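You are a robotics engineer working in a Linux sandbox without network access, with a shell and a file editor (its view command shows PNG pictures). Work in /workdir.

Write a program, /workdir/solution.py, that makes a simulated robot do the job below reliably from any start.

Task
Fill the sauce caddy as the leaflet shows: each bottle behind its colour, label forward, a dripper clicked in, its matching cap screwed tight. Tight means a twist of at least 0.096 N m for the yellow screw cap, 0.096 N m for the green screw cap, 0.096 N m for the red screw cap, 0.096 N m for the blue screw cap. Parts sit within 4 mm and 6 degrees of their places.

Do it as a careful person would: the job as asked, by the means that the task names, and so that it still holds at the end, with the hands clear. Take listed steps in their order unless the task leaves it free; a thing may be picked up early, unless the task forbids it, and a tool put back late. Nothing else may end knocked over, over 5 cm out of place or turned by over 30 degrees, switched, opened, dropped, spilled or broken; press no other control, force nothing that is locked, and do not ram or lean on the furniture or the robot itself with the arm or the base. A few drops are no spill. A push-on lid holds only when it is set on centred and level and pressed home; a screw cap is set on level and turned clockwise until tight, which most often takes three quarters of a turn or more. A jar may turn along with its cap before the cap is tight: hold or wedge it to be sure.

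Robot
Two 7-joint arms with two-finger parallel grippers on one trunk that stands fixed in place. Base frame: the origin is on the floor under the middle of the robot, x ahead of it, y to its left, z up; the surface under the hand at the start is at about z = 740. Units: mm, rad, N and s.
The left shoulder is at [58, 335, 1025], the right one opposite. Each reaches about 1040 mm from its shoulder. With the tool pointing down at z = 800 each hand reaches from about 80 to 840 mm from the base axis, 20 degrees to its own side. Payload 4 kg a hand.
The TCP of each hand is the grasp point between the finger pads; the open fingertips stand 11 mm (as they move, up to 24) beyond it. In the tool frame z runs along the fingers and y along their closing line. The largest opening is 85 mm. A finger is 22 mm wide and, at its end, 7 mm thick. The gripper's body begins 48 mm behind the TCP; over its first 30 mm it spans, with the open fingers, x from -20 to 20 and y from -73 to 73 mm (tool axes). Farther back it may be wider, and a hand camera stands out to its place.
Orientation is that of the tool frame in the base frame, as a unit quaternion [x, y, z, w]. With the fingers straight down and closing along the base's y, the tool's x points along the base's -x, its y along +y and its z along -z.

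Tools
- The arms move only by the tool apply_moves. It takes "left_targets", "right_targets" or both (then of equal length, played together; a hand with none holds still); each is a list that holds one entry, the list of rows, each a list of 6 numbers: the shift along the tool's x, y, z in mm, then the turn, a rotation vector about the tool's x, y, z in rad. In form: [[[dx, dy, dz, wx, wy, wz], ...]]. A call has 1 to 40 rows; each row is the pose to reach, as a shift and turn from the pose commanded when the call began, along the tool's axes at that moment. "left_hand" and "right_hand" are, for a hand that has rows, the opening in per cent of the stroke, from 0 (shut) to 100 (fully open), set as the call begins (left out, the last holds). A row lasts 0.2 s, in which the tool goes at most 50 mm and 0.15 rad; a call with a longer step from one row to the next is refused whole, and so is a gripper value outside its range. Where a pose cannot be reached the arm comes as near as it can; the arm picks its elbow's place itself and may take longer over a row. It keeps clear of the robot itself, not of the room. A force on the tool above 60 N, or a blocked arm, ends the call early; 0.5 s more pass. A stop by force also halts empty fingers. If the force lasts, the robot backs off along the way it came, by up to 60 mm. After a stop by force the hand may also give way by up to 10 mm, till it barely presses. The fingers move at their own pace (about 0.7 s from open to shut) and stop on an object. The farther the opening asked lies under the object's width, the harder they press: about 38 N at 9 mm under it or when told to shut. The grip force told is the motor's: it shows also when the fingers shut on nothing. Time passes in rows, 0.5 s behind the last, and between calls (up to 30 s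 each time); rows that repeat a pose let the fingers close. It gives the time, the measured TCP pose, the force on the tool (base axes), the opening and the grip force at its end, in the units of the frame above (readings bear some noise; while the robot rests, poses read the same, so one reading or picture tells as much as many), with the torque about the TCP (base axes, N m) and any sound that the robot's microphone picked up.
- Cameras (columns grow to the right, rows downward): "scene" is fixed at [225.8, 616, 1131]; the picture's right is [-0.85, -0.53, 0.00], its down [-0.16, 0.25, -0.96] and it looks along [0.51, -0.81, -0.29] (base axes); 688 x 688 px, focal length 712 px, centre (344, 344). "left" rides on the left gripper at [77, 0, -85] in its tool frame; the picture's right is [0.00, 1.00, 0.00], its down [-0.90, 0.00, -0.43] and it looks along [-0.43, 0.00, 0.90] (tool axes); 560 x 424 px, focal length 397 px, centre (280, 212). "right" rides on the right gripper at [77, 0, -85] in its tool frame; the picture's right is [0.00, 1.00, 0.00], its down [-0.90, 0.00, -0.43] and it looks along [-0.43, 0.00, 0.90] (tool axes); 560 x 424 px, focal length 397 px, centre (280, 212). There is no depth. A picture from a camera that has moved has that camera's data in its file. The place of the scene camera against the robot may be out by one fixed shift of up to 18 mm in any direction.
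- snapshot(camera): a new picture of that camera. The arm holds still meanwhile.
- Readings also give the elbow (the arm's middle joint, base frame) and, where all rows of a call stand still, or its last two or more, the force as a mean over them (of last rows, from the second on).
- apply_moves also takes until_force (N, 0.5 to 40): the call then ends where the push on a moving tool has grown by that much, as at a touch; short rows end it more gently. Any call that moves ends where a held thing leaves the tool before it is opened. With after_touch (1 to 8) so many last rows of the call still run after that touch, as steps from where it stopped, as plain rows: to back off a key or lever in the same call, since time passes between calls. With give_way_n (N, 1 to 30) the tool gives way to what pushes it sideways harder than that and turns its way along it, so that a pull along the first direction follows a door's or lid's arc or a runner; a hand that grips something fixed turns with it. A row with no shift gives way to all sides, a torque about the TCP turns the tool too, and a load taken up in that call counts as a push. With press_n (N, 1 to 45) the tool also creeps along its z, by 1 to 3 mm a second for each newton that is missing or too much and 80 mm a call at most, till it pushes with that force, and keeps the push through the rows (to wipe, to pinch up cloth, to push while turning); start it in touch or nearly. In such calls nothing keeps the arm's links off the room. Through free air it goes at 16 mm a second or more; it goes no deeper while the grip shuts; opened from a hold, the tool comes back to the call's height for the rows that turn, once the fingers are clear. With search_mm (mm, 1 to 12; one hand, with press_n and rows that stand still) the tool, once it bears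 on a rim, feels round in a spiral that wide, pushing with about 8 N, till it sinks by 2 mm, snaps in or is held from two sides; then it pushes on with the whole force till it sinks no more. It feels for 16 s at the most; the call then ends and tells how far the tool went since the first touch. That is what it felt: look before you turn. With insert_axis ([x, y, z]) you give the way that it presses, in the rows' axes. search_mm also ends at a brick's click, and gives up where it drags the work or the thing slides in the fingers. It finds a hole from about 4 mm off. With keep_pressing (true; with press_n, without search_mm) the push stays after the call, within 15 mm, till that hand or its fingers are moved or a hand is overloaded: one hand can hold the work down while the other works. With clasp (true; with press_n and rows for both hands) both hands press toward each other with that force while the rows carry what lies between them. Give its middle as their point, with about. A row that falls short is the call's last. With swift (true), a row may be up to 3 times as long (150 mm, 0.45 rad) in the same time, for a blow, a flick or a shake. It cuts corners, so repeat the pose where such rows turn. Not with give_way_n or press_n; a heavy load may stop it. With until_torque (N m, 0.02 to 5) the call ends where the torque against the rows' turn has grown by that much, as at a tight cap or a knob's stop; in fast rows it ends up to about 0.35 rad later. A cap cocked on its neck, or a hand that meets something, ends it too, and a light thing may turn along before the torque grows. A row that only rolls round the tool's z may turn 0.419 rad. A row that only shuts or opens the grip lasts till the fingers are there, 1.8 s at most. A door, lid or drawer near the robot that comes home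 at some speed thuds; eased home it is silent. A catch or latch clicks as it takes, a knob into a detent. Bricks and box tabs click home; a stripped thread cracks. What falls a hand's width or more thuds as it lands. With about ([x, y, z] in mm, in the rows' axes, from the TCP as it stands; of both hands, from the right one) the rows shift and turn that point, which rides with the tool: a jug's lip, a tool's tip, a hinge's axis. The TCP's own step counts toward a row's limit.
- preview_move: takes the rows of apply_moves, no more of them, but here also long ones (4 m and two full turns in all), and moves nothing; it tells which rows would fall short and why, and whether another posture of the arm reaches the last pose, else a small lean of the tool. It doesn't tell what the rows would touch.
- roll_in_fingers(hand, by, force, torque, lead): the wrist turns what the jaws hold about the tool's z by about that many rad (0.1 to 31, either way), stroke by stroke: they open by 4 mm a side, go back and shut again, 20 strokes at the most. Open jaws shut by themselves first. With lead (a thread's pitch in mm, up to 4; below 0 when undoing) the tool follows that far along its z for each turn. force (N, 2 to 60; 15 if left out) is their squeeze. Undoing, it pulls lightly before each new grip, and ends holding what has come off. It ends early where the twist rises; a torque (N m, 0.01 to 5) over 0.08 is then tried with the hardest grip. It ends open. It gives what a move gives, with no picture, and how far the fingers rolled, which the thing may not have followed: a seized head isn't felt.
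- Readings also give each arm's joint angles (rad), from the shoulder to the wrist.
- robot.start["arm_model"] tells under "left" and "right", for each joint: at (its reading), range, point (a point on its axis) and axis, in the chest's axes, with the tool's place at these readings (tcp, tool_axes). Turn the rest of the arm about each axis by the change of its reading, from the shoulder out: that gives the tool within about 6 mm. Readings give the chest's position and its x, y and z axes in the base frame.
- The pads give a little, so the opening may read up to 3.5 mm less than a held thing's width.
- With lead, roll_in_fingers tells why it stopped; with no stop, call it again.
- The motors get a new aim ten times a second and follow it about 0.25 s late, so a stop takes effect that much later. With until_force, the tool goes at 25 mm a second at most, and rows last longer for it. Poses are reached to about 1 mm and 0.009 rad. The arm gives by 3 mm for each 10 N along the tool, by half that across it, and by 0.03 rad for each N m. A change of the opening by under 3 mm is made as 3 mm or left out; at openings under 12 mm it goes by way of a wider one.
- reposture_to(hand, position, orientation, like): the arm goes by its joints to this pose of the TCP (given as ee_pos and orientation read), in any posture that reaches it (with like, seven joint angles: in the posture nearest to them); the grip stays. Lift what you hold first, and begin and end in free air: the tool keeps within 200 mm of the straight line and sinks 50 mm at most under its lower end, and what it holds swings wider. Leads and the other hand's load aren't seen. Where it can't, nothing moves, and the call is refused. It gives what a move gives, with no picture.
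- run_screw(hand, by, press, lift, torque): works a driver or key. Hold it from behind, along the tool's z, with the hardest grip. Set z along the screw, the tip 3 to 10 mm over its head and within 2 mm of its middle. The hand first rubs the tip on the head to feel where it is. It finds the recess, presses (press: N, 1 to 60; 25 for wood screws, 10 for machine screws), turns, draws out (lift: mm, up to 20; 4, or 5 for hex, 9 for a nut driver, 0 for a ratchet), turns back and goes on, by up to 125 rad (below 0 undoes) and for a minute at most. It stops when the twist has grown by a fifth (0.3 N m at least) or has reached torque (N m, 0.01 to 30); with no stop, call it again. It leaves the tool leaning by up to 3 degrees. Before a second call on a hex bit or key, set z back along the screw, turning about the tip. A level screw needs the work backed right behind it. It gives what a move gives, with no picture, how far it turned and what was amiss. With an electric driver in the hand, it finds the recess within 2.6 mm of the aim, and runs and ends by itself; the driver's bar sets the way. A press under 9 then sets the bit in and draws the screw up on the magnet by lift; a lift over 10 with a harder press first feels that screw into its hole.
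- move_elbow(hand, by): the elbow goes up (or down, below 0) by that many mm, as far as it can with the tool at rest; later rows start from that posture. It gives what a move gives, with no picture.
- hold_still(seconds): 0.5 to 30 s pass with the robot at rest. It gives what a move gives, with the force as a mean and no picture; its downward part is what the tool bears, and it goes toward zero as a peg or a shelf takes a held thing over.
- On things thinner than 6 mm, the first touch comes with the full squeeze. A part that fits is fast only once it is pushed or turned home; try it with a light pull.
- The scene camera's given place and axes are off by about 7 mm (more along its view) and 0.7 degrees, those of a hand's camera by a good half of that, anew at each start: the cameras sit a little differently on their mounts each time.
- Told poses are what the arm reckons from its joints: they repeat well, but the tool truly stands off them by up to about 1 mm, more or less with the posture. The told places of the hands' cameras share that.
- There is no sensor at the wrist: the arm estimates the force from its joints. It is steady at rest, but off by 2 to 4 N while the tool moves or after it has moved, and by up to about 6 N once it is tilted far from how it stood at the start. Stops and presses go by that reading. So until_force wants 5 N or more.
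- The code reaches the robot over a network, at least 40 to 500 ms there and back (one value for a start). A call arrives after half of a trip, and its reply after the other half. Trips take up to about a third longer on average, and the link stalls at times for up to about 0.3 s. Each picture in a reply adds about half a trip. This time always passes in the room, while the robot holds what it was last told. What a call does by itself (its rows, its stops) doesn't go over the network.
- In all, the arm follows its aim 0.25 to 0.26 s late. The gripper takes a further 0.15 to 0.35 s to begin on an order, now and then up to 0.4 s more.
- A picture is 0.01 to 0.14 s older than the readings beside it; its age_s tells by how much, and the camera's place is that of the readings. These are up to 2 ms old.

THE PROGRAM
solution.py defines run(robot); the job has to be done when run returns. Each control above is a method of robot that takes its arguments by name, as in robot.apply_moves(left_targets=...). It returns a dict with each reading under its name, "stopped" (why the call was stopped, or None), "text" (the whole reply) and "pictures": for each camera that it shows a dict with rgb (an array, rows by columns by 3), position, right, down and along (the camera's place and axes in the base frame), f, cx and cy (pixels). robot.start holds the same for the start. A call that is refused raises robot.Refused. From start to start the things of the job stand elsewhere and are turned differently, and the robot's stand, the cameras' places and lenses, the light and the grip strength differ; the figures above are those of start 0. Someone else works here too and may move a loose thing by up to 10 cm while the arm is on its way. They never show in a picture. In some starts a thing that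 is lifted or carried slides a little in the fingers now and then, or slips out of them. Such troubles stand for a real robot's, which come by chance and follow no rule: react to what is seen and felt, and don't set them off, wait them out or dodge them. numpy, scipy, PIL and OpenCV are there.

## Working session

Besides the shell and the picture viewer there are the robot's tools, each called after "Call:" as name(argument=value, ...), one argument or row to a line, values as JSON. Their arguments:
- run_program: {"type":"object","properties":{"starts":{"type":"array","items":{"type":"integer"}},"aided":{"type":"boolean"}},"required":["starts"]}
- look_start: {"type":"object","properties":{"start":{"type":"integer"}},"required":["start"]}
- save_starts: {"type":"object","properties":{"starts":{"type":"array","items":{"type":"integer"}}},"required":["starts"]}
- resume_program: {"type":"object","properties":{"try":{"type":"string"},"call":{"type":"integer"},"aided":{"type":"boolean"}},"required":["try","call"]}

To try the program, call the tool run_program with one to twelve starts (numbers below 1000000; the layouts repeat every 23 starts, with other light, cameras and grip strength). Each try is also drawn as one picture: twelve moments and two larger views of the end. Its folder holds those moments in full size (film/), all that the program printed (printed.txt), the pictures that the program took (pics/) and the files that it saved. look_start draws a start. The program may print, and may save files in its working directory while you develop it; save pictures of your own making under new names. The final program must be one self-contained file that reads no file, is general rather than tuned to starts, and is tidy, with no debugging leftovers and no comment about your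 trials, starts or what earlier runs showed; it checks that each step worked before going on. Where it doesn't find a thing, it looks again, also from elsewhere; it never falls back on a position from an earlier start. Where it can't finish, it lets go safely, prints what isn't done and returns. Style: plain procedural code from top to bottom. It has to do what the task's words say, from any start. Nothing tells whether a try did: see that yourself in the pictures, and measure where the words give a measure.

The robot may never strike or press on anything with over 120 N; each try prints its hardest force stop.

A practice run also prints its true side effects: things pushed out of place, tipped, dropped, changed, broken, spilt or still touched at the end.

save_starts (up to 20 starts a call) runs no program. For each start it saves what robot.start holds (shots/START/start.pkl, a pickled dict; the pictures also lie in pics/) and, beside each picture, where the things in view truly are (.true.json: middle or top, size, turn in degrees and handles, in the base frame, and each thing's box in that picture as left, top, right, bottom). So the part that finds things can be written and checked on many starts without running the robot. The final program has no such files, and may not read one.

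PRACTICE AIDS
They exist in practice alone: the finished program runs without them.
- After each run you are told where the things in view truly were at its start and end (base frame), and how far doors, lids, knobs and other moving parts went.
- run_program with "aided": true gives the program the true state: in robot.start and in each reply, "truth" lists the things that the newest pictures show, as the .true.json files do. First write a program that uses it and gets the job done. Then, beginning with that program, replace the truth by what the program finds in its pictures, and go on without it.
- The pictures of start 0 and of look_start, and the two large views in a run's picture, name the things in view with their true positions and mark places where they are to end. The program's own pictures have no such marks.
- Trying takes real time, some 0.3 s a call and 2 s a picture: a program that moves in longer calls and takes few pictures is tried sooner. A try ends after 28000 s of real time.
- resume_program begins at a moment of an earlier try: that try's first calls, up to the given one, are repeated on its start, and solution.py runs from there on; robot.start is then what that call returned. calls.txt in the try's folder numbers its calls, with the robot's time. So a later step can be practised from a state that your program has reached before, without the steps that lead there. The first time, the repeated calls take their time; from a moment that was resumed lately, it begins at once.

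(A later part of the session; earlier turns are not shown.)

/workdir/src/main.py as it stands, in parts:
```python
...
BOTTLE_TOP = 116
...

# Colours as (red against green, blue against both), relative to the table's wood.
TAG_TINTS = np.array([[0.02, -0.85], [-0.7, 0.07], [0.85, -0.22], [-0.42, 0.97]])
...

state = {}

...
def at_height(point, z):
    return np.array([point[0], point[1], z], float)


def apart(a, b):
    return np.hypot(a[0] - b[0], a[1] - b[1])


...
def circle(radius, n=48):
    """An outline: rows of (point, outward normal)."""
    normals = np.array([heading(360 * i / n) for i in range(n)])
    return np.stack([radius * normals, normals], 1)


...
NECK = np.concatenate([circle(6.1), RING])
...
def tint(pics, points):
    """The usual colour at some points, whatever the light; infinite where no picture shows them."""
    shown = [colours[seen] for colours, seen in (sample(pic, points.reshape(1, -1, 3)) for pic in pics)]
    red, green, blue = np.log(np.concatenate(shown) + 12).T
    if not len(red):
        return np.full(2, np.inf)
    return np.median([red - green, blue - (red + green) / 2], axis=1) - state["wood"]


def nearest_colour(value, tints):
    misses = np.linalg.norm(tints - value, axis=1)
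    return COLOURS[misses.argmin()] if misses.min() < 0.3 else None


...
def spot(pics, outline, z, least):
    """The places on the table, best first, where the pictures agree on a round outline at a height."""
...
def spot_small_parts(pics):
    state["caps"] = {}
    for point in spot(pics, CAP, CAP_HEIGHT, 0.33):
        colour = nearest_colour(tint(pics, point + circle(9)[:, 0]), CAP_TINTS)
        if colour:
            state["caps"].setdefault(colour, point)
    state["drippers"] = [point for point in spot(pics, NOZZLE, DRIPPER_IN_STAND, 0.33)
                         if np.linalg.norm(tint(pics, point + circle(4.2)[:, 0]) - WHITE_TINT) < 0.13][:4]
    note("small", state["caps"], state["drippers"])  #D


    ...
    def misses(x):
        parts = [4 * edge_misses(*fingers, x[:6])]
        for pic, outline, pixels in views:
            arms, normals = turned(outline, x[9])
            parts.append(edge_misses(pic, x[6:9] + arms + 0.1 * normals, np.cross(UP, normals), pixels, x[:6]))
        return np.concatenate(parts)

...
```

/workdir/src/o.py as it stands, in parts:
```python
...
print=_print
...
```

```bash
            parts.append(edge_misses(pic, x[6:9] + arms + 0.1 * normals, np.cross(UP, normals), pixels, x[:6]))
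        return np.concatenate(parts)

    fit = least_squares(misses, np.r_[state["mount"], centre, yaw], loss="soft_l1", f_scale=0.4,
                        x_scale=[1, 1, 1, 0.003, 0.003, 0.003, 1, 1, 1, 0.3])
    note("calibrate", len(views), fit.x[:3], np.degrees(fit.x[3:6]), fit.x[6:], np.median(np.abs(fit.fun)), np.abs(fit.fun[:len(fingers[1])]).mean() / 4)  #D
    if len(views) < 3 or len(fingers[1]) < 36 or np.percentile(np.abs(fit.fun), 75) > 1.2:
        raise RuntimeError("the camera's views did not agree")
    state["mount"], state["caddy"] = fit.x[:6], (at_height(fit.x[6:9], CADDY_TOP), fit.x[9])
    lift = fit.x[8] - CADDY_TOP
    state["level"] += lift
    for pic in pics:
        pic["tcp"] = pic["tcp"] - lift * UP
        mask_fingers(pic)


def explore(robot, attempt):
    """Look over the whole table, find the caddy and set up the camera."""
    pics = survey(robot, SURVEY, 15 * attempt)
    state["wood"] = np.zeros(2)
    state["wood"] = tint(pics, level_grid(np.array([680, -150, 0]), (150, 270), 10))
    find_caddy(pics)
    yaw = state["caddy"][1]
    close = [look_from(robot, in_caddy(ahead, side, 0), HOVER, yaw + turn, 45)
             for ahead, side, turn in ((-110, 0, 0), (-70, 50, 20), (-70, -40, -10))]
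    calibrate(pics + close)
    spot_small_parts(pics)
    state["survey"] = pics


def measure_pocket(robot, colour, pitch):
    """Measure the caddy from where the hand will stand when it fills this pocket."""
    centre, yaw = state["caddy"]
    pic = look_from(robot, pocket(colour, 0) - 60 * heading(yaw), HOVER, yaw, pitch)
    seen = see_caddy(pic, centre, 20, yaw + np.arange(-6, 7, 2))
    if not seen:
        raise RuntimeError("the caddy is not where it was")
    arm = yaw_matrix(seen[1]) @ [8, state["sides"][colour], 0]
    state["caddy"] = (seen[0] + (seen[2] - 1) * arm, seen[1])
    note("pocket", colour, pocket(colour, 0), seen[1], seen[2], refine(pic, rectangle(0, 0, 43, 43, 7, 1), pocket(colour, CADDY_TOP), seen[1], (2, 1.5)))  #D


def follow_caddy(robot, colour, pic):
    """Take up the caddy's new place if a picture from afar shows that it has been moved."""
    centre, yaw = state["caddy"]
    before = pocket(colour, 0)
    seen = see_caddy(pic, centre, 20, yaw + np.arange(-6, 7, 2))
    if not seen:
        raise RuntimeError("the caddy is not where it was")
    state["caddy"] = (at_height(true_place(pic, seen[0], seen[2]), CADDY_TOP), seen[1])
    note("follow", pocket(colour, 0) - before, seen[1] - yaw, seen[2])  #D
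    if apart(pocket(colour, 0), before) < 2.5:
        state["caddy"] = (centre, yaw)


def see_neck(pic, point, foot, within):
    """The axis of the open bottle that stands near a point, or None."""
    centre, _, score = search(pic, NECK, at_height(point, foot + BOTTLE_RING + 3), within, 0.6)
    note("neck score", score)  #D
    if score < 0.5:
        return None
    return refine(pic, RING, at_height(true_place(pic, centre, 1), foot + BOTTLE_RING), 0, (1.6, 1, 0.8))[0]


def see_square(pic, point, foot):
    centre, yaw, _ = search(pic, SQUARE, at_height(point, foot + BOTTLE_SHOULDER), 2, 0.6, np.arange(-45, 45, 3))
    return refine(pic, SQUARE, centre, yaw, (2.5, 2))[1]


def see_round(pic, outline, point, within, step):
    """The centre and apparent scale of a cap's or dripper's top near a point, or None."""
    centre, _, score = search(pic, outline, point, within, step)
    centre, _, scale = refine(pic, HOLE if outline is NOZZLE else outline, centre, 0, (1.2, 0.8))
    note("round", len(outline), centre, score, scale)  #D
    return (centre, scale) if score > 0.4 else None


def label_contrast(pic, point, foot, yaw):
    """How much the place of a label's title stands out from its margin, on the side facing against yaw."""
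    bands = []
    for heights in ((62, 69), (73, 76)):
        side, z = np.meshgrid(np.linspace(-8, 8, 17), np.linspace(*heights, 8))
        face = at_height(point, foot) - 21 * heading(yaw) + side[..., None] * heading(yaw + 90) + z[..., None] * UP
        colours, seen = sample(pic, face)
        if not seen.all():
            return 0
        bands.append(np.log(colours + 12).mean((0, 1)))
    note("label", yaw, np.abs(bands[0] - bands[1]).max(), bands[0] - bands[1])  #D
    return np.abs(bands[0] - bands[1]).max()


def find_label(robot, point, yaw):
    """Of a bottle's four sides, the yaw that looks squarely at the label."""
    contrasts = {}
    for side in sorted((wrapped(yaw + 90 * k) for k in range(4)), key=abs):
        eye = point - 100 * heading(side)
        eye[1] = max(eye[1], WRIST_LIMIT_Y + 10)
        contrasts[side] = label_contrast(look_from(robot, eye, HOVER, natural_yaw(eye), 28), point, 0, side)
        if contrasts[side] > 0.2:
            break
    return max(contrasts, key=contrasts.get)


def find_bottles(robot, colours, attempt):
    """Find these bottles on the table, each with its axis and the yaw of its label."""
    pics = state.pop("survey", None)
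    if not pics:
        pics = survey(robot, SURVEY, 15 * (attempt % 3))
        find_caddy(pics)
        spot_small_parts(pics)
    state["bottles"] = {}
    seated = [pocket(colour, 0) for colour in COLOURS]
    points = [p for p in spot(pics, NECK, BOTTLE_TOP - 3, 0.2) if min(apart(p, q) for q in seated) > 40]
    for point in points[:len(colours) + 4]:
        if len(state["bottles"]) == len(colours):
            return
        pic = look_from(robot, point, HOVER, natural_yaw(point), 42)
        point = see_neck(pic, point, 0, 25)
        if point is not None:
            colour = nearest_colour(tint([pic], at_height(point, 88) + circle(16)[:, 0]), SAUCE_TINTS)
            if colour in colours and colour not in state["bottles"]:
                state["bottles"][colour] = (point, find_label(robot, point, see_square(pic, point, 0)))
                note("bottle", colour, state["bottles"][colour])  #D
    if not state["bottles"]:
        raise RuntimeError("no bottle was found")


# ---------------------------------------------------------------- bottles

def pocket_pitch(colour):
    """The steepest lean with which the hand can set a bottle into its pocket."""
    yaw = state["caddy"][1]
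    for pitch in PITCHES:
        if all(reachable(pocket(colour, z) - 7 * heading(yaw), attitude(yaw, pitch)) for z in (85, TRANSIT)):
            return pitch
    raise RuntimeError(f"the {colour} pocket is out of reach")


def body_room(colour, point, yaw, posts):
    """The hand's room to grip a bottle by its sides, label toward the wrist; negative if there is none."""
    tcp, tool = grip_point("bottle", point, yaw), attitude(yaw, pocket_pitch(colour))
    if not (-50 < yaw < 60 and reachable(tcp, tool) and reachable(at_height(tcp, TRANSIT), tool)):
        return -99
    return clearance(tcp, tool, GRIPS["bottle"][2], posts) - 4


def placing_room(colour):
    """The hand's room to take a bottle as it stands and set it into its pocket."""
    point, yaw = state["bottles"][colour]
    others = [post for c, (p, _) in state["bottles"].items() if c != colour for post in bottle_posts(p)]
    caddy_yaw = state["caddy"][1]
    tcp = grip_point("bottle", pocket(colour, 0), caddy_yaw) + POCKET_FLOOR * UP
    return min(body_room(colour, point, yaw, table_posts(point)),
               clearance(tcp, attitude(caddy_yaw, pocket_pitch(colour)), 50, others) - 4)


def reach_for_bottle(robot, colour, kind, hand_yaw, pitch):
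    """Check a bottle's place from above and from between the fingers, then grip it."""
    known, yaw = state["bottles"][colour]
    pic = look_from(robot, known, HOVER, hand_yaw, pitch, GRIPS["bottle"][2])
    point = see_neck(pic, known, 0, 10)
    if point is None or apart(point, known) > 4 or abs(wrapped(see_square(pic, point, 0) - yaw, 90)) > 5:
        raise RuntimeError(f"the {colour} bottle is not where it was")
    tool = attitude(hand_yaw, pitch)
    travel(robot, at_height(grip_point(kind, point, hand_yaw), HOVER), tool, GRIPS[kind][2])
    settle(robot, grip_point(kind, point, hand_yaw), tool)
    if see_held_bottle(look(robot), point, 2.5) is None:
        raise RuntimeError(f"the {colour} bottle is not between the fingers")
    take(robot, kind)
    del state["bottles"][colour]
    return point


def see_held_bottle(pic, foot, within):
    """Where the foot of the bottle between the fingers is, in the tool frame, or None."""
    point = see_neck(pic, foot, foot[2] if foot[2] != BOTTLE_RING else 0, within)
    return None if point is None else (point - BOTTLE_RING * UP - pic["tcp"]) @ pic["tool"]


def place_bottle(robot, colour):
    pitch = pocket_pitch(colour)
    measure_pocket(robot, colour, pitch)
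    point = reach_for_bottle(robot, colour, "bottle", state["bottles"][colour][1], pitch)
    foot = see_held_bottle(look(robot), point, 8)
    if foot is None:
        raise RuntimeError("the gripped bottle was not seen")
    note("foot", foot)  #D
    yaw = state["caddy"][1]
    pic = look_from(robot, pocket(colour, 0) - 190 * heading(yaw), TRANSIT, yaw, pitch)
    note("foot", see_held_bottle(pic, pic["tcp"] + pic["tool"] @ foot, 8))  #D
    follow_caddy(robot, colour, pic)
    yaw = state["caddy"][1]
    tool = attitude(yaw, pitch)
    foot[1] = 0
    travel(robot, at_height(pocket(colour, 0) - tool @ foot, TRANSIT), tool)
    for ahead, side in ((0, 0), (0.8, 0), (-0.8, 0), (0, 0.8), (0, -0.8), (1.6, 0), (-1.6, 0)):
        settle(robot, pocket(colour, CADDY_TOP + 5) + yaw_matrix(yaw) @ [ahead, side, 0] - tool @ foot, tool)
        look(robot)  #D
        lower_to_touch(robot, 40, 8)
        height = tool_pose()[0][2] + (tool @ foot)[2]
        note("seat", ahead, side, height, state["reply"]["right_ft_force"])  #D
        if height < POCKET_FLOOR + 6:
            break
        move(robot, tool_pose()[0] + (CADDY_TOP + 17 - height) * UP, step=10)
    else:
        raise RuntimeError(f"the {colour} bottle did not go into its pocket")
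    release(robot, 50)


def move_bottle_aside(robot):
    """Carry a bottle that cannot be gripped as it stands, by its neck, to a place where it can."""
    best = None
    for colour, (point, yaw) in state["bottles"].items():
        posts = table_posts(point)
        picks = [y for y in range(-40, 61, 10) if neck_room(point, y, posts) > 0]
        for place in level_grid(np.array([670, -230, 0]), (100, 100), 20).reshape(-1, 3):
            if min(apart(place, post) - post[2] for post in posts) < 42:
                continue
            for pick in picks:
                turn = np.clip(-yaw, -30 - pick, 55 - pick)
                cost = apart(place, point) / 10 + abs(yaw + turn) + abs(pick + turn / 2 - natural_yaw(point)) / 5
                if (best is None or cost < best[0]) and neck_room(place, pick + turn, posts) > 0 \
                        and body_room(colour, place, np.clip(yaw + turn, -40, 50), posts) > 8:
                    best = (cost, colour, place, pick, turn)
    if best is None:
        raise RuntimeError("there is no room to grip a bottle")
    _, colour, place, pick, turn = best
    note("aside", best)  #D
    yaw = state["bottles"][colour][1]
    reach_for_bottle(robot, colour, "neck", pick, PITCHES[0])
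    set_down(robot, grip_point("neck", place, pick + turn), attitude(pick + turn, PITCHES[0]))
    pic = look_from(robot, place, HOVER, natural_yaw(place), 42)
    point = see_neck(pic, place, 0, 15)
    if point is None:
        raise RuntimeError(f"the {colour} bottle is not where it was set down")
    state["bottles"][colour] = (point, yaw + turn + wrapped(see_square(pic, point, 0) - yaw - turn, 90))


def neck_room(point, yaw, posts):
    tcp, tool = grip_point("neck", point, yaw), attitude(yaw, PITCHES[0])
    if not (reachable(tcp, tool) and reachable(at_height(tcp, TRANSIT), tool)):
        return -99
    return clearance(tcp, tool, GRIPS["neck"][2], posts) - 4


def seated_neck(robot, colour, yaw, pitch):
    """The axis of the bottle in a pocket, seen from straight above, or None."""
    point = pocket(colour, 0)
    return see_neck(look_from(robot, point, HOVER + 10, yaw, pitch, 56), point, POCKET_FLOOR, 6)


def seat_bottles(robot):
    todo, failures = list(COLOURS), 0
    for _ in range(24):
        if not todo or failures > 7:
            break
        try:
            if not state["bottles"]:
                find_bottles(robot, todo, failures)
            room = {colour: placing_room(colour) for colour in state["bottles"]}
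            note("room", room)  #D
            colour = max(room, key=room.get)
            if room[colour] < 0:
                move_bottle_aside(robot)
                continue
            place_bottle(robot, colour)
            todo.remove(colour)
            neck = seated_neck(robot, colour, state["caddy"][1], pocket_pitch(colour))
            note("seated", colour, neck if neck is None else neck - pocket(colour, 0))  #D
        except (RuntimeError, robot.Refused) as reason:
            print("Trying again:", reason)
            failures += 1
            let_go(robot)
            state["bottles"] = {}
    return todo


# ---------------------------------------------------------------- drippers and caps

def neck_approach(colour):
    """The lean and the span of yaws with which the hand can work on a seated bottle's top."""
    for pitch in PITCHES:
        yaws = [yaw for yaw in state["caddy"][1] + np.arange(-16, 56, 2)
                if all(reachable(pocket(colour, z) - 6 * heading(yaw), attitude(yaw, pitch)) for z in (145, TRANSIT))]
        if yaws and yaws[-1] - yaws[0] >= 50:
            return pitch, yaws[0], yaws[-1]
    raise RuntimeError(f"the {colour} bottle is out of reach")


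def pick_small_part(robot, kind, known, pitch):
    """Grip the cap or dripper near a known place; gives the middle of its top in the tool frame."""
    outline = CAP if kind == "cap" else NOZZLE
    posts = [post for post in table_posts(known) if post[3] > 20]
    posts += [post for colour in COLOURS for post in bottle_posts(pocket(colour, 0), POCKET_FLOOR + 21)]
    options = {yaw: min(clearance(grip_point(kind, known, yaw), attitude(yaw, pitch), GRIPS[kind][2], posts), 10)
               - abs(yaw - natural_yaw(known)) / 50 for yaw in range(-45, 76, 5)
               if reachable(grip_point(kind, known, yaw), attitude(yaw, pitch))}
    yaw = max(options, key=options.get, default=None)
    if yaw is None or options[yaw] < 0.5:
        raise RuntimeError(f"there is no room to grip the {kind}")
    note("pick", kind, known, yaw, options[yaw])  #D
    tool = attitude(yaw, pitch)
    seen = see_round(look_from(robot, known, 130, yaw, pitch, GRIPS[kind][2]), outline, known, 8, 0.5)
    if not seen:
        raise RuntimeError(f"the {kind} is not where it was")
    move(robot, at_height(grip_point(kind, seen[0], yaw), 90), tool)
    settle(robot, grip_point(kind, seen[0], yaw), tool)
    if not see_round(look(robot), outline, seen[0], 2.5, 0.3):
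        raise RuntimeError(f"the {kind} is not between the fingers")
    take(robot, kind)
    tcp, tool = tool_pose()
    note("gripped", see_round(look(robot), outline, seen[0], 4, 0.3))  #D
    return (seen[0] - tcp) @ tool


def bring_over_neck(robot, outline, top, neck, tool):
    """Carry the held part over a neck; gives the middle of its top in the tool frame as it sits now."""
    travel(robot, at_height(neck - tool @ top - 55 * heading(np.degrees(np.arctan2(tool[1, 2], tool[0, 2]))), TRANSIT),
           tool)
    pic = look(robot)
    seen = see_round(pic, outline, pic["tcp"] + pic["tool"] @ top, 8, 0.3)
    if not seen:
        raise RuntimeError("the held part was not seen")
    note("carried", top, (seen[0] - pic["tcp"]) @ pic["tool"])  #D
    top = (seen[0] - pic["tcp"]) @ pic["tool"]
    if outline is NOZZLE: note("oblique", neck, see_neck(pic, neck, POCKET_FLOOR, 6))  #D
    else: note("oblique", neck, see_round(pic, NOZZLE, at_height(neck, DRIPPER_TOP), 6, 0.4))  #D
    move(robot, at_height(neck - tool @ top, TRANSIT), tool)
    return top


def press_home(robot, yaw):
    """Push down harder step by step; tell whether a click was heard."""
    start = state["aim"]
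    way = -UP - 0.08 * heading(yaw)
    clicked = False
    for depth in range(10, 60, 4):
        reply = play(robot, state["aim"], line(state["aim"], (start[0] + depth * way, start[1]), 3))
        clicked = "heard: snap" in reply["text"] or "heard: click" in reply["text"]
        note("press", depth, tool_pose()[0] - start[0], reply["right_ft_force"], clicked)  #D
        if clicked or np.linalg.norm(reply["right_ft_force"]) > 46:
            break
    play(robot, state["aim"], line(state["aim"], start, 8))
    return clicked


def fit_dripper(robot, colour, attempt):
    if attempt or not state["drippers"]:
        spot_small_parts(survey(robot, NEAR_SURVEY if attempt < 2 else SURVEY, 15 * (attempt % 3)))
    if not state["drippers"]:
        raise RuntimeError("no dripper was found")
    pitch, low, high = neck_approach(colour)
    yaw = (low + high) / 2
    tool = attitude(yaw, pitch)
    neck = seated_neck(robot, colour, yaw, pitch)
    if neck is None:
        raise RuntimeError(f"the {colour} bottle's neck was not seen")
    known = min(state["drippers"], key=lambda point: apart(point, neck))
    top = pick_small_part(robot, "dripper", known, pitch)
    state["drippers"] = [point for point in state["drippers"] if point is not known]
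    top = bring_over_neck(robot, NOZZLE, top, neck, tool)
    for ahead, side in ((0, 0), (0.8, 0), (-0.8, 0), (0, 0.8), (0, -0.8)):
        goal = at_height(neck, NECK_TOP + DRIPPER_LENGTH + 4) + yaw_matrix(yaw) @ [ahead, side, 0]
        settle(robot, goal - tool @ top, tool)
        lower_to_touch(robot, 22, 6, 1.5)
        height = tool_pose()[0][2] + (tool @ top)[2]
        note("touch", ahead, side, height)  #D
        if height < DRIPPER_TOP + 4.5:
            break
        move(robot, tool_pose()[0] + 16 * UP, step=10)
    else:
        raise RuntimeError(f"the dripper did not enter the {colour} bottle")
    state["held"] = None
    clicked = press_home(robot, yaw)
    release(robot, GRIPS["dripper"][2])
    if not clicked:
        raise RuntimeError(f"the dripper did not click into the {colour} bottle")


def swing(robot, top, axis, yaws, pitch, origin):
    """Turn the hand through some yaws about the upright axis of a cap, sinking from one height to another."""
    poses = [(at_height(axis, z) - attitude(yaw, pitch) @ top, attitude(yaw, pitch)) for yaw, z in yaws]
    return play(robot, origin, poses)


def arc(start, end, z_start, z_end):
    n = int(np.ceil(abs(end - start) / 7)) + 1
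    return list(zip(np.linspace(start, end, n)[1:], np.linspace(z_start, z_end, n)[1:]))


def twist_felt():
    """The twist against a clockwise turn, in N m: the torque reading plus how far the wrist gives."""
    lag = Rotation.from_matrix(tool_pose()[1] @ state["aim"][1].T).as_rotvec()[2]
    return (state["reply"]["right_ft_torque"][2] + lag / 0.03) / 2


def screw_cap(robot, colour, attempt):
    if attempt or colour not in state["caps"]:
        spot_small_parts(survey(robot, NEAR_SURVEY if attempt < 2 else SURVEY, 15 * (attempt % 3)))
    if colour not in state["caps"]:
        raise RuntimeError(f"the {colour} cap was not found")
    pitch, low, high = neck_approach(colour)
    tool = attitude(high, pitch)
    point = pocket(colour, DRIPPER_TOP)
    seen = see_round(look_from(robot, point, HOVER + 15, high, pitch, 56), NOZZLE, point, 7, 0.4)
    if not seen:
        raise RuntimeError(f"the dripper of the {colour} bottle was not seen")
    axis = seen[0]
    top = pick_small_part(robot, "cap", state["caps"][colour], pitch)
    del state["caps"][colour]
    top = bring_over_neck(robot, CAP, top, axis, tool)
    settle(robot, at_height(axis, DRIPPER_TOP + CAP_HEIGHT + 3) - tool @ top, tool)
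    lower_to_touch(robot, 34, 6, 1.8)
    height = tool_pose()[0][2] + (tool @ top)[2]
    note("cap touch", height, state["reply"]["right_ft_force"])  #D
    state["held"], state["capped"] = None, True
    height = THREAD_START
    turned_by = 0
    while turned_by < 1000:
        felt = []
        for start, end in zip(np.linspace(high, low, 4)[:-1], np.linspace(high, low, 4)[1:]):
            lower = max(height - THREAD_PITCH * (start - end) / 360, CAP_TOP)
            swing(robot, top, axis, arc(start, end, height - 2, lower - 2), pitch, state["aim"])
            height = lower
            felt.append(twist_felt())
        turned_by += high - low
        note("stroke", turned_by, np.array(felt), tool_pose()[0] + tool_pose()[1] @ top - at_height(axis, 0), state["reply"]["right_ft_force"], state["reply"]["right_finger_force"])  #D
        play(robot, state["aim"], [(state["aim"][0] + 2 * UP, state["aim"][1])])
        set_fingers(robot, 38)
        swing(robot, top, axis, arc(low, high, height, height), pitch, tool_pose())
        tuck_elbow(robot)
        move(robot, at_height(axis, height) - tool @ top, tool)
        seen = see_round(look(robot), CAP, at_height(axis, height), 4, 0.3)  #D
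        note("cap at", true_place(PICS[-1], *seen) if seen else None, truth(colour + " screw"))  #D
        if turned_by < 1000:
            set_fingers(robot, 24)
    release(robot, 38)


# ---------------------------------------------------------------- the job

def try_step(robot, step, *arguments):
    for attempt in range(4):
        try:
            step(robot, *arguments, attempt)
            return True
        except (RuntimeError, robot.Refused) as reason:
            print("Trying again:", reason)
            let_go(robot)
    return False


def run(robot):
    state.update(reply=robot.start, level=740.0, mount=np.zeros(6), eye=np.array([77.0, 0, -85]), held=None,
                 capped=False, bottles={}, caps={}, drippers=[])
    get_ready(robot)
    if not try_step(robot, explore):
        print("Nothing is done: the caddy was not found.")
        return
    unseated = seat_bottles(robot)
    seated = [colour for colour in COLOURS if colour not in unseated]
    state["drippers"] = []
    fitted = [colour for colour in seated if try_step(robot, fit_dripper, colour)]
    capped = [colour for colour in fitted if try_step(robot, screw_cap, colour)]
    rise(robot, 260)
    print("seated", seated, "fitted", fitted, "capped", capped)
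E
cat > devtail.py <<'E'


import pickle, time
np.set_printoptions(precision=2, suppress=True, linewidth=250, legacy='1.25')
PICS = []
LOG = open('notes.txt', 'w')
DEV = {'n': 0, 'truth': []}
def fmt(a):
    if isinstance(a, (float, np.floating)): return '%.3f' % a
    if isinstance(a, (tuple, list)): return '(' + ' '.join(fmt(b) for b in a) + ')'
    if isinstance(a, dict): return ' '.join(k + ':' + fmt(b) for k, b in a.items())
    return str(a)
def note(*a):
    LOG.write('%d/%d ' % (DEV['n'], len(PICS) - 1) + ' '.join(fmt(b) for b in a) + '\n'); LOG.flush()
def truth(n):
    return [(t['centre'], t['yaw'], t['tilt']) for t in DEV['truth'] if n in t['name']]
def keep(pic):
    PICS.append(pic)
    if len(PICS) > 3: PICS[-4] = None
    d = {k: v for k, v in pic.items() if k not in ('rgb', 'clear')}
    d['png'] = cv2.imencode('.png', pic['rgb'].astype(np.uint8))[1]
    d['state'] = {k: v for k, v in state.items() if k not in ('reply', 'survey')}
    d['truth'] = DEV['truth']; d['call'] = DEV['n']
    pickle.dump(d, open('p%03d.pkl' % (len(PICS) - 1), 'wb'))
class Spy:
    def __init__(s, r): s.r = r; s.start = r.start; s.Refused = r.Refused; s.f = open('moves.txt', 'w')
    def __getattr__(s, name):
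        def f(**k):
            DEV['n'] += 1
            r = getattr(s.r, name)(**k)
            if r.get('truth'): DEV['truth'] = r['truth']
            if 'right_ee_pos' in r:
                extra = [l for l in r['text'].split('\n') if not l.startswith(('left', 'right', 'chest', 'clock', 'truth', 'stopped', 'hardest', 'stops so'))]
                s.f.write('%d %s t%s %s F%s T%s w%s %s J%s E%s %s %s\n' % (DEV['n'], name[:5], r['clock'], r['right_ee_pos'], r['right_ft_force'], r['right_ft_torque'], r['right_gripper_width'], r['right_finger_force'], r['right_joint angles'], r['right_elbow'], r['stopped'] or '', extra or '')); s.f.flush()
                if extra: note('EXTRA', ' | '.join(extra)[:200])
            return r
        return f
_print = print
def print(*a):
    note('PRINT', *a); _print(*a)
_run = run
def run(robot):
    t = time.time()
    _run(Spy(robot))
    _print('calls', DEV['n'], 'pics', len(PICS), 'clock', state['reply']['clock'], 'real', round(time.time() - t))
E
cat > build.sh <<'E'
#!/bin/bash
cd /workdir/src
if [ "$1" = final ]; then grep -v '#D$' main.py > ../solution.py; else cat main.py devtail.py > ../solution.py; fi
python -m py_compile ../solution.py
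E
chmod +x build.sh; ./build.sh
cat > o.py <<'E'
import sys,os,pickle,glob
sys.path.insert(0,'/workdir/dev')
from scan import scan,mont
os.chdir('/workdir/tmp')
exec(open('/workdir/src/main.py').read())
exec(open('/workdir/src/devtail.py').read())
os.chdir('/workdir')
VERB=[True]
def note(*a):
    if VERB[0]:_print('  ',' '.join(fmt(b) for b in a))
print=_print
def reset():state.update(level=740.0, mount=np.zeros(6), eye=np.array([77.0, 0, -85]), held=None,capped=False, bottles={}, caps={}, drippers=[],wood=np.zeros(2))
def scanpics(s):
    P,T=scan(s);out={}
    for k,raw in P.items():
        l,_,r=np.linalg.svd(np.array([raw["right"], raw["down"], raw["along"]], float).T)
        pic={"rgb": np.asarray(raw["rgb"], np.float32), "position": np.array(raw["position"], float),"axes": l@r, "f": raw["f"], "centre": np.array([raw["cx"], raw["cy"]]) - 0.5,"tcp": raw['ee']-740*UP, "tool": Rotation.from_quat(raw['quat']).as_matrix(), "opening": raw['w']}
        mask_fingers(pic);out[k]=pic
    return out,T
def load(run,n):
    d=pickle.load(open('/workdir/runs/%s/p%03d.pkl'%(run,n),'rb'))
    state.update(d['state']);d['rgb']=cv2.imdecode(d['png'],1).astype(np.float32);mask_fingers(d);return d
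def show(run,ns,cols=3,sc=1,crop=None):
    ims=[load(run,n)['rgb'] for n in ns]
    if crop:ims=[i[crop[0]:crop[1],crop[2]:crop[3]] for i in ims]
    mont(ims,cols,sc,names=list(ns))
E
cat > u1.py <<'E'
exec(open('/workdir/src/o.py').read())
for s in range(1,9):
    reset();P,T=scanpics(s);pics=[P[k] for k in('V0','V1','V2','V3','V4')]
    VERB[0]=False
    state["wood"] = tint(pics, level_grid(np.array([680, -150, 0]), (150, 270), 10))
    find_caddy(pics);calibrate(pics+[P[k] for k in('C0','C1','C2')]);VERB[0]=True
    print(s,state['mount'],state['level'],state['sides'])
    print('   B',[t['centre'][:2] for t in T if 'bottle' in t['name']],'C',[t['centre'][:2] for t in T if 'cap' in t['name']],'D',[t['centre'][:2] for t in T if 'white' in t['name']])
    spot(pics,NECK,113,.2);spot_small_parts(pics)
E
time python u1.py
```

```text
1 [ 0.71  0.47  5.76 -0.    0.    0.  ] 739.9985455223123 {'yellow': 102, 'green': 34, 'red': -34, 'blue': -102}
   B [[775.0, -286.0], [573.0, -182.0], [687.0, -174.0], [674.0, -330.0]] C [[575.0, 70.0], [565.0, -91.0], [566.0, 176.0], [637.0, -115.0]] D [[637.0, 143.0], [637.0, 95.0], [636.0, 47.0], [635.0, -1.0]]
   spot 113 ((674 -331 0.600) (687 -176 0.500) (573 -181 0.440) (775 -286 0.390) (648 95 0.370) (648 58 0.360) (517 -252 0.330) (600 76 0.310))
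   spot 34 ((637 -116 0.770) (565 -91 0.650) (576 69 0.630) (566 175 0.450) (663 -348 0.400) (773 -54 0.340))
   spot 32 ((636 47 0.730) (636 -1 0.730) (637 143 0.630) (637 95 0.600) (505 -249 0.340))
   small blue:[ 637 -116   34] green:[565 -91  34] yellow:[576  69  34] red:[566 175  34] ([636  47  32] [636  -1  32] [637 143  32] [637  95  32])
2 [-1.91 -2.48 -3.1  -0.    0.01  0.  ] 740.8515781632282 {'yellow': 102, 'green': 34, 'red': -34, 'blue': -102}
   B [[736.0, -321.0], [571.0, -146.0], [697.0, -201.0], [608.0, -220.0]] C [[582.0, 43.0], [659.0, -85.0], [583.0, 152.0], [555.0, -26.0]] D [[649.0, 151.0], [659.0, 104.0], [669.0, 57.0], [679.0, 10.0]]
   spot 113 ((608 -221 0.580) (698 -201 0.540) (737 -321 0.460) (681 30 0.460) (571 -146 0.460) (512 -259 0.430) (672 68 0.420) (665 104 0.410))
   spot 34 ((659 -85 0.780) (556 -27 0.670) (583 43 0.660) (583 152 0.640) (656 145 0.350) (791 -68 0.330))
   spot 32 ((650 150 0.710) (679 10 0.700) (670 56 0.680) (660 103 0.680))
   small green:[659 -85  34] blue:[556 -27  34] yellow:[583  43  34] red:[583 152  34] ([650 150  32] [679  10  32] [670  56  32] [660 103  32])
3 [ 3.76 -5.18  5.64  0.01 -0.01  0.  ] 740.2141377883826 {'yellow': 102, 'green': 34, 'red': -34, 'blue': -102}
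   B [[762.0, -267.0], [628.0, -156.0], [709.0, -184.0], [609.0, -315.0]] C [[635.0, -41.0], [635.0, -94.0], [582.0, 172.0], [559.0, -46.0]] D [[637.0, 163.0], [639.0, 115.0], [641.0, 67.0], [644.0, 19.0]]
   spot 113 ((609 -313 0.680) (628 -154 0.540) (709 -183 0.490) (654 39 0.490) (761 -266 0.440) (653 114 0.360) (655 77 0.350) (592 -50 0.350))
   spot 34 ((635 -40 0.770) (635 -93 0.720) (582 173 0.660) (559 -44 0.580) (645 161 0.390) (783 -38 0.360))
   spot 32 ((637 164 0.740) (641 68 0.740) (643 20 0.720) (639 116 0.640) (599 162 0.340))
   small yellow:[635 -40  34] green:[635 -93  34] red:[582 173  34] blue:[559 -44  34] ([637 164  32] [641  68  32] [643  20  32] [639 116  32])
4 [-1.88  1.15  5.74 -0.    0.    0.  ] 740.9105212285947 {'yellow': 102, 'green': 34, 'red': -34, 'blue': -102}
   B [[779.0, -280.0], [652.0, -128.0], [695.0, -225.0], [586.0, -301.0]] C [[544.0, 73.0], [574.0, -151.0], [646.0, 181.0], [549.0, -1.0]] D [[665.0, 100.0], [661.0, 52.0], [658.0, 4.0], [655.0, -44.0]]
   spot 113 ((586 -301 0.720) (652 -128 0.580) (695 -224 0.530) (667 63 0.490) (779 -279 0.460) (656 160 0.410) (667 -48 0.400) (669 -12 0.350))
   spot 34 ((574 -150 0.760) (646 181 0.730) (549 0 0.670) (593 -310 0.460) (671 100 0.350) (557 72 0.340) (664 5 0.330))
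   spot 32 ((655 -43 0.810) (661 52 0.720) (658 4 0.710) (664 100 0.710))
   small green:[ 574 -150   34] red:[646 181  34] blue:[549   0  34] yellow:[557  72  34] ([655 -43  32] [661  52  32] [658   4  32] [664 100  32])
5 [-0.37  1.7  -5.1   0.    0.    0.  ] 739.9454657262532 {'yellow': 102, 'green': 34, 'red': -34, 'blue': -102}
   B [[753.0, -296.0], [576.0, -140.0], [758.0, -213.0], [679.0, -231.0]] C [[548.0, 39.0], [601.0, -78.0], [557.0, 136.0], [568.0, -25.0]] D [[644.0, 134.0], [640.0, 86.0], [636.0, 39.0], [632.0, -9.0]]
   spot 113 ((757 -212 0.590) (679 -230 0.580) (575 -139 0.540) (753 -296 0.490) (510 -260 0.440) (650 90 0.410) (647 54 0.400) (597 -32 0.330))
   spot 34 ((600 -78 0.680) (567 -24 0.670) (556 136 0.660) (547 40 0.630) (651 134 0.360) (642 39 0.340) (765 -99 0.330))
   spot 32 ((631 -8 0.790) (643 135 0.740) (635 40 0.680) (639 87 0.620))
   small green:[600 -78  34] blue:[567 -24  34] red:[556 136  34] yellow:[547  40  34] ([631  -8  32] [643 135  32] [635  40  32] [639  87  32])
6 [ 2.54  5.77 -0.7   0.01 -0.01  0.01] 740.5241813806472 {'yellow': 102, 'green': 34, 'red': -34, 'blue': -102}
   B [[714.0, -305.0], [594.0, -187.0], [711.0, -209.0], [562.0, -250.0]] C [[574.0, 51.0], [612.0, -117.0], [570.0, 116.0], [550.0, -28.0]] D [[633.0, 94.0], [640.0, 47.0], [646.0, -1.0], [652.0, -49.0]]
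   spot 113 ((561 -248 0.590) (712 -303 0.540) (709 -208 0.480) (593 -184 0.480) (653 23 0.460) (658 -14 0.420) (662 -52 0.410) (509 -258 0.400))
   spot 34 ((573 52 0.710) (549 -26 0.650) (568 117 0.630) (610 -116 0.630) (563 -242 0.420) (773 -61 0.350) (652 -54 0.340) (525 -245 0.340))
   spot 32 ((644 0 0.760) (651 -47 0.720) (638 48 0.700) (632 95 0.550))
   small yellow:[573  52  34] blue:[549 -26  34] red:[568 117  34] green:[ 610 -116   34] ([644   0  32] [651 -47  32] [638  48  32] [632  95  32])
7 [-0.31  2.42 -1.78  0.01  0.01 -0.  ] 740.8326964287804 {'yellow': 102, 'green': 34, 'red': -34, 'blue': -102}
   B [[731.0, -255.0], [569.0, -131.0], [658.0, -205.0], [731.0, -316.0]] C [[654.0, 158.0], [557.0, -68.0], [548.0, 54.0], [652.0, -109.0]] D [[646.0, 90.0], [654.0, 43.0], [661.0, -5.0], [669.0, -52.0]]
   spot 113 ((731 -317 0.550) (732 -256 0.550) (661 55 0.480) (658 -206 0.480) (569 -132 0.460) (667 17 0.450) (510 -260 0.440) (655 91 0.420))
   spot 34 ((652 -111 0.740) (655 157 0.720) (558 -69 0.660) (549 53 0.650) (813 -97 0.360) (820 -54 0.340))
   spot 32 ((662 -6 0.760) (669 -53 0.750) (654 42 0.750) (647 89 0.620))
   small blue:[ 652 -111   34] yellow:[655 157  34] green:[558 -69  34] red:[549  53  34] ([662  -6  32] [669 -53  32] [654  42  32] [647  89  32])
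8 [-2.8   1.44 -0.67  0.   -0.01 -0.  ] 740.8455754316058 {'yellow': 102, 'green': 34, 'red': -34, 'blue': -102}
   B [[723.0, -296.0], [663.0, -141.0], [714.0, -213.0], [584.0, -295.0]] C [[651.0, 147.0], [569.0, -85.0], [549.0, 50.0], [571.0, -32.0]] D [[640.0, 75.0], [641.0, 27.0], [642.0, -21.0], [643.0, -69.0]]
   spot 113 ((584 -294 0.680) (664 -140 0.610) (714 -213 0.540) (723 -296 0.530) (651 43 0.490) (656 -30 0.400) (604 -38 0.370) (597 17 0.360))
   spot 34 ((571 -33 0.730) (651 147 0.710) (549 51 0.650) (570 -84 0.640) (591 -300 0.420) (648 27 0.360) (778 -36 0.360))
   spot 32 ((642 -20 0.800) (641 28 0.730) (643 -69 0.710) (640 75 0.640))
   small blue:[571 -33  34] yellow:[651 147  34] red:[549  51  34] green:[570 -84  34] ([642 -20  32] [641  28  32] [643 -69  32] [640  75  32])
real	0m31.715s
user	0m33.666s
sys	0m0.440s
```

```bash
cd /workdir/src; python - <<'E'
s=open('main.py').read()
a=s.index('# Colours as');b=s.index('state = {}')
s=s[:a]+'''# Colours as (red against green, blue against both, lightness), relative to the table's wood.
TAG_TINTS = np.array([[0.02, -0.85, 0.05], [-0.7, 0.07, -0.08], [0.85, -0.22, -0.1], [-0.42, 0.97, -0.1]])
CAP_TINTS = np.array([[0.02, -0.42, 0.09], [-0.5, 0.16, -0.03], [0.47, 0.0, 0.03], [-0.26, 0.68, -0.02]])
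SAUCE_TINTS = np.array([[0.1, -0.58, -0.12], [-0.28, -0.04, -0.11], [0.52, -0.16, -0.16], [0.03, 0.1, -0.24]])
WHITE_TINT = np.array([-0.13, 0.26, 0.16])

'''+s[b:]
s=s.replace("np.full(2, np.inf)","np.full(3, np.inf)")
s=s.replace("np.median([red - green, blue - (red + green) / 2], axis=1)","np.median([red - green, blue - (red + green) / 2, (red + green + blue) / 10], axis=1)")
s=s.replace("if misses.min() < 0.3 else None","if misses.min() < min(0.35, np.linalg.norm(value)) else None")
s=s.replace('state["wood"] = np.zeros(2)','state["wood"] = np.zeros(3)')
s=s.replace("WHITE_TINT) < 0.13]","WHITE_TINT) < 0.18]")
s=s.replace('''    points = [p for p in spot(pics, NECK, BOTTLE_TOP - 3, 0.2) if min(apart(p, q) for q in seated) > 40]
''','''    points = [p for p in spot(pics, NECK, BOTTLE_TOP - 3, 0.25) if min(apart(p, q) for q in seated) > 60]
    points.sort(key=lambda p: sauce_colour(pics, p) is None)
''')
s=s.replace('''nearest_colour(tint([pic], at_height(point, 88) + circle(16)[:, 0]), SAUCE_TINTS)''','sauce_colour([pic], point)')
s=s.replace('''def find_bottles(''','''def sauce_colour(pics, point):
    return nearest_colour(tint(pics, at_height(point, 88) + circle(15.5)[:, 0]), SAUCE_TINTS)


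def find_bottles(''')
open('main.py','w').write(s)
s=open('o.py').read().replace("wood=np.zeros(2)","wood=np.zeros(3)");open('o.py','w').write(s)
s=open('u1.py').read().replace("spot(pics,NECK,113,.2);spot_small_parts(pics)","VERB[0]=False;print('  ',[(int(p[0]),int(p[1]),sauce_colour(pics,p)) for p in spot(pics,NECK,113,.25) if sauce_colour(pics,p)]);spot_small_parts(pics);print('  ',len(state['caps']),len(state['drippers']))").replace(",'C',[t['centre'][:2] for t in T if 'cap' in t['name']],'D',[t['centre'][:2] for t in T if 'white' in t['name']]","").replace("print(s,state['mount'],state['level'],state['sides'])","")
open('u1.py','w').write(s)
E
python u1.py; ./build.sh
```

```text
   B [[775.0, -286.0], [573.0, -182.0], [687.0, -174.0], [674.0, -330.0]]
   [(674, -331, 'blue'), (687, -176, 'red'), (573, -181, 'green'), (775, -286, 'yellow'), (864, -183, 'blue')]
   4 4
   B [[736.0, -321.0], [571.0, -146.0], [697.0, -201.0], [608.0, -220.0]]
   [(608, -221, 'blue'), (698, -201, 'blue'), (737, -321, 'yellow'), (571, -146, 'green')]
   4 4
   B [[762.0, -267.0], [628.0, -156.0], [709.0, -184.0], [609.0, -315.0]]
   [(609, -313, 'blue'), (628, -154, 'green'), (709, -183, 'red'), (761, -266, 'yellow')]
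   4 4
   B [[779.0, -280.0], [652.0, -128.0], [695.0, -225.0], [586.0, -301.0]]
   [(586, -301, 'blue'), (652, -128, 'green'), (695, -224, 'red'), (779, -279, 'yellow')]
   4 4
   B [[753.0, -296.0], [576.0, -140.0], [758.0, -213.0], [679.0, -231.0]]
   [(757, -212, 'red'), (679, -230, 'blue'), (575, -139, 'green'), (753, -296, 'yellow')]
   4 4
   B [[714.0, -305.0], [594.0, -187.0], [711.0, -209.0], [562.0, -250.0]]
   [(561, -248, 'blue'), (712, -303, 'yellow'), (709, -208, 'red'), (593, -184, 'green')]
   4 4
   B [[731.0, -255.0], [569.0, -131.0], [658.0, -205.0], [731.0, -316.0]]
   [(731, -317, 'blue'), (732, -256, 'yellow'), (569, -132, 'green')]
   4 4
   B [[723.0, -296.0], [663.0, -141.0], [714.0, -213.0], [584.0, -295.0]]
   [(584, -294, 'blue'), (664, -140, 'green'), (714, -213, 'red'), (723, -296, 'yellow')]
   4 4
```

Call:
run_program(
  starts=[1],
  aided=true,
)

```text
start 1: the program ran to its end; ended at 1779 s after 1157 calls; force stops 0; side effects: none; picture: runs/014_start1/film.png
truly, at the start (base frame, mm): sauce caddy middle [762.0, 15.0, 758.0], turned -94.0 degrees; yellow-label bottle middle [775.0, -286.0, 798.0], turned -104.0 degrees; green-label bottle middle [573.0, -182.0, 798.0], turned -91.0 degrees; red-label bottle middle [687.0, -174.0, 798.0], turned -100.0 degrees; blue-label bottle middle [674.0, -330.0, 798.0], turned -88.0 degrees; white dripper middle [637.0, 143.0, 760.0], turned -1.0 degrees; yellow screw cap middle [575.0, 70.0, 757.0], turned 19.0 degrees; white dripper middle [637.0, 95.0, 760.0], turned -1.0 degrees; green screw cap middle [565.0, -91.0, 757.0], turned 31.0 degrees; white dripper middle [636.0, 47.0, 760.0], turned -1.0 degrees; red screw cap middle [566.0, 176.0, 757.0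], turned 10.0 degrees; white dripper middle [635.0, -1.0, 760.0], turned -1.0 degrees; blue screw cap middle [637.0, -115.0, 757.0], turned 6.0 degrees; dripper stand middle [636.0, 71.0, 748.0], turned -91.0 degrees
truly, at the end (base frame, mm): sauce caddy middle [763.0, 15.0, 758.0], turned -94.0 degrees; yellow-label bottle middle [778.0, 116.0, 808.0], turned -97.0 degrees; green-label bottle middle [773.0, 48.0, 808.0], turned -97.0 degrees; red-label bottle middle [768.0, -19.0, 808.0], turned -97.0 degrees; blue-label bottle middle [763.0, -87.0, 808.0], turned -97.0 degrees; white dripper middle [778.0, 116.0, 870.0], turned -7.0 degrees; yellow screw cap middle [778.0, 116.0, 869.0], turned 41.0 degrees; white dripper middle [763.0, -87.0, 870.0], turned -12.0 degrees; green screw cap middle [773.0, 48.0, 869.0], turned 47.0 degrees; white dripper middle [773.0, 48.0, 870.0], turned -11.0 degrees; red screw cap middle [768.0, -19.0, 869.0], turned 28.0 degrees; white dripper middle [768.0, -19.0, 870.0], turned -8.0 degrees; blue screw cap middle [763.0, -87.0, 869.0], turned 38.0 degrees; sauce caddy leaflet middle [950.0, -106.0, 873.0], turned -88.0 degrees; dripper stand middle [636.0, 71.0, 748.0], turned -91.0 degrees
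Trying again: the bottle slipped out of the fingers
Trying again: the yellow bottle did not go into its pocket
seated ['yellow', 'green', 'red', 'blue'] fitted ['yellow', 'green', 'red', 'blue'] capped ['yellow', 'green', 'red', 'blue']
calls 1157 pics 187 clock 1778.5 real 2330
```

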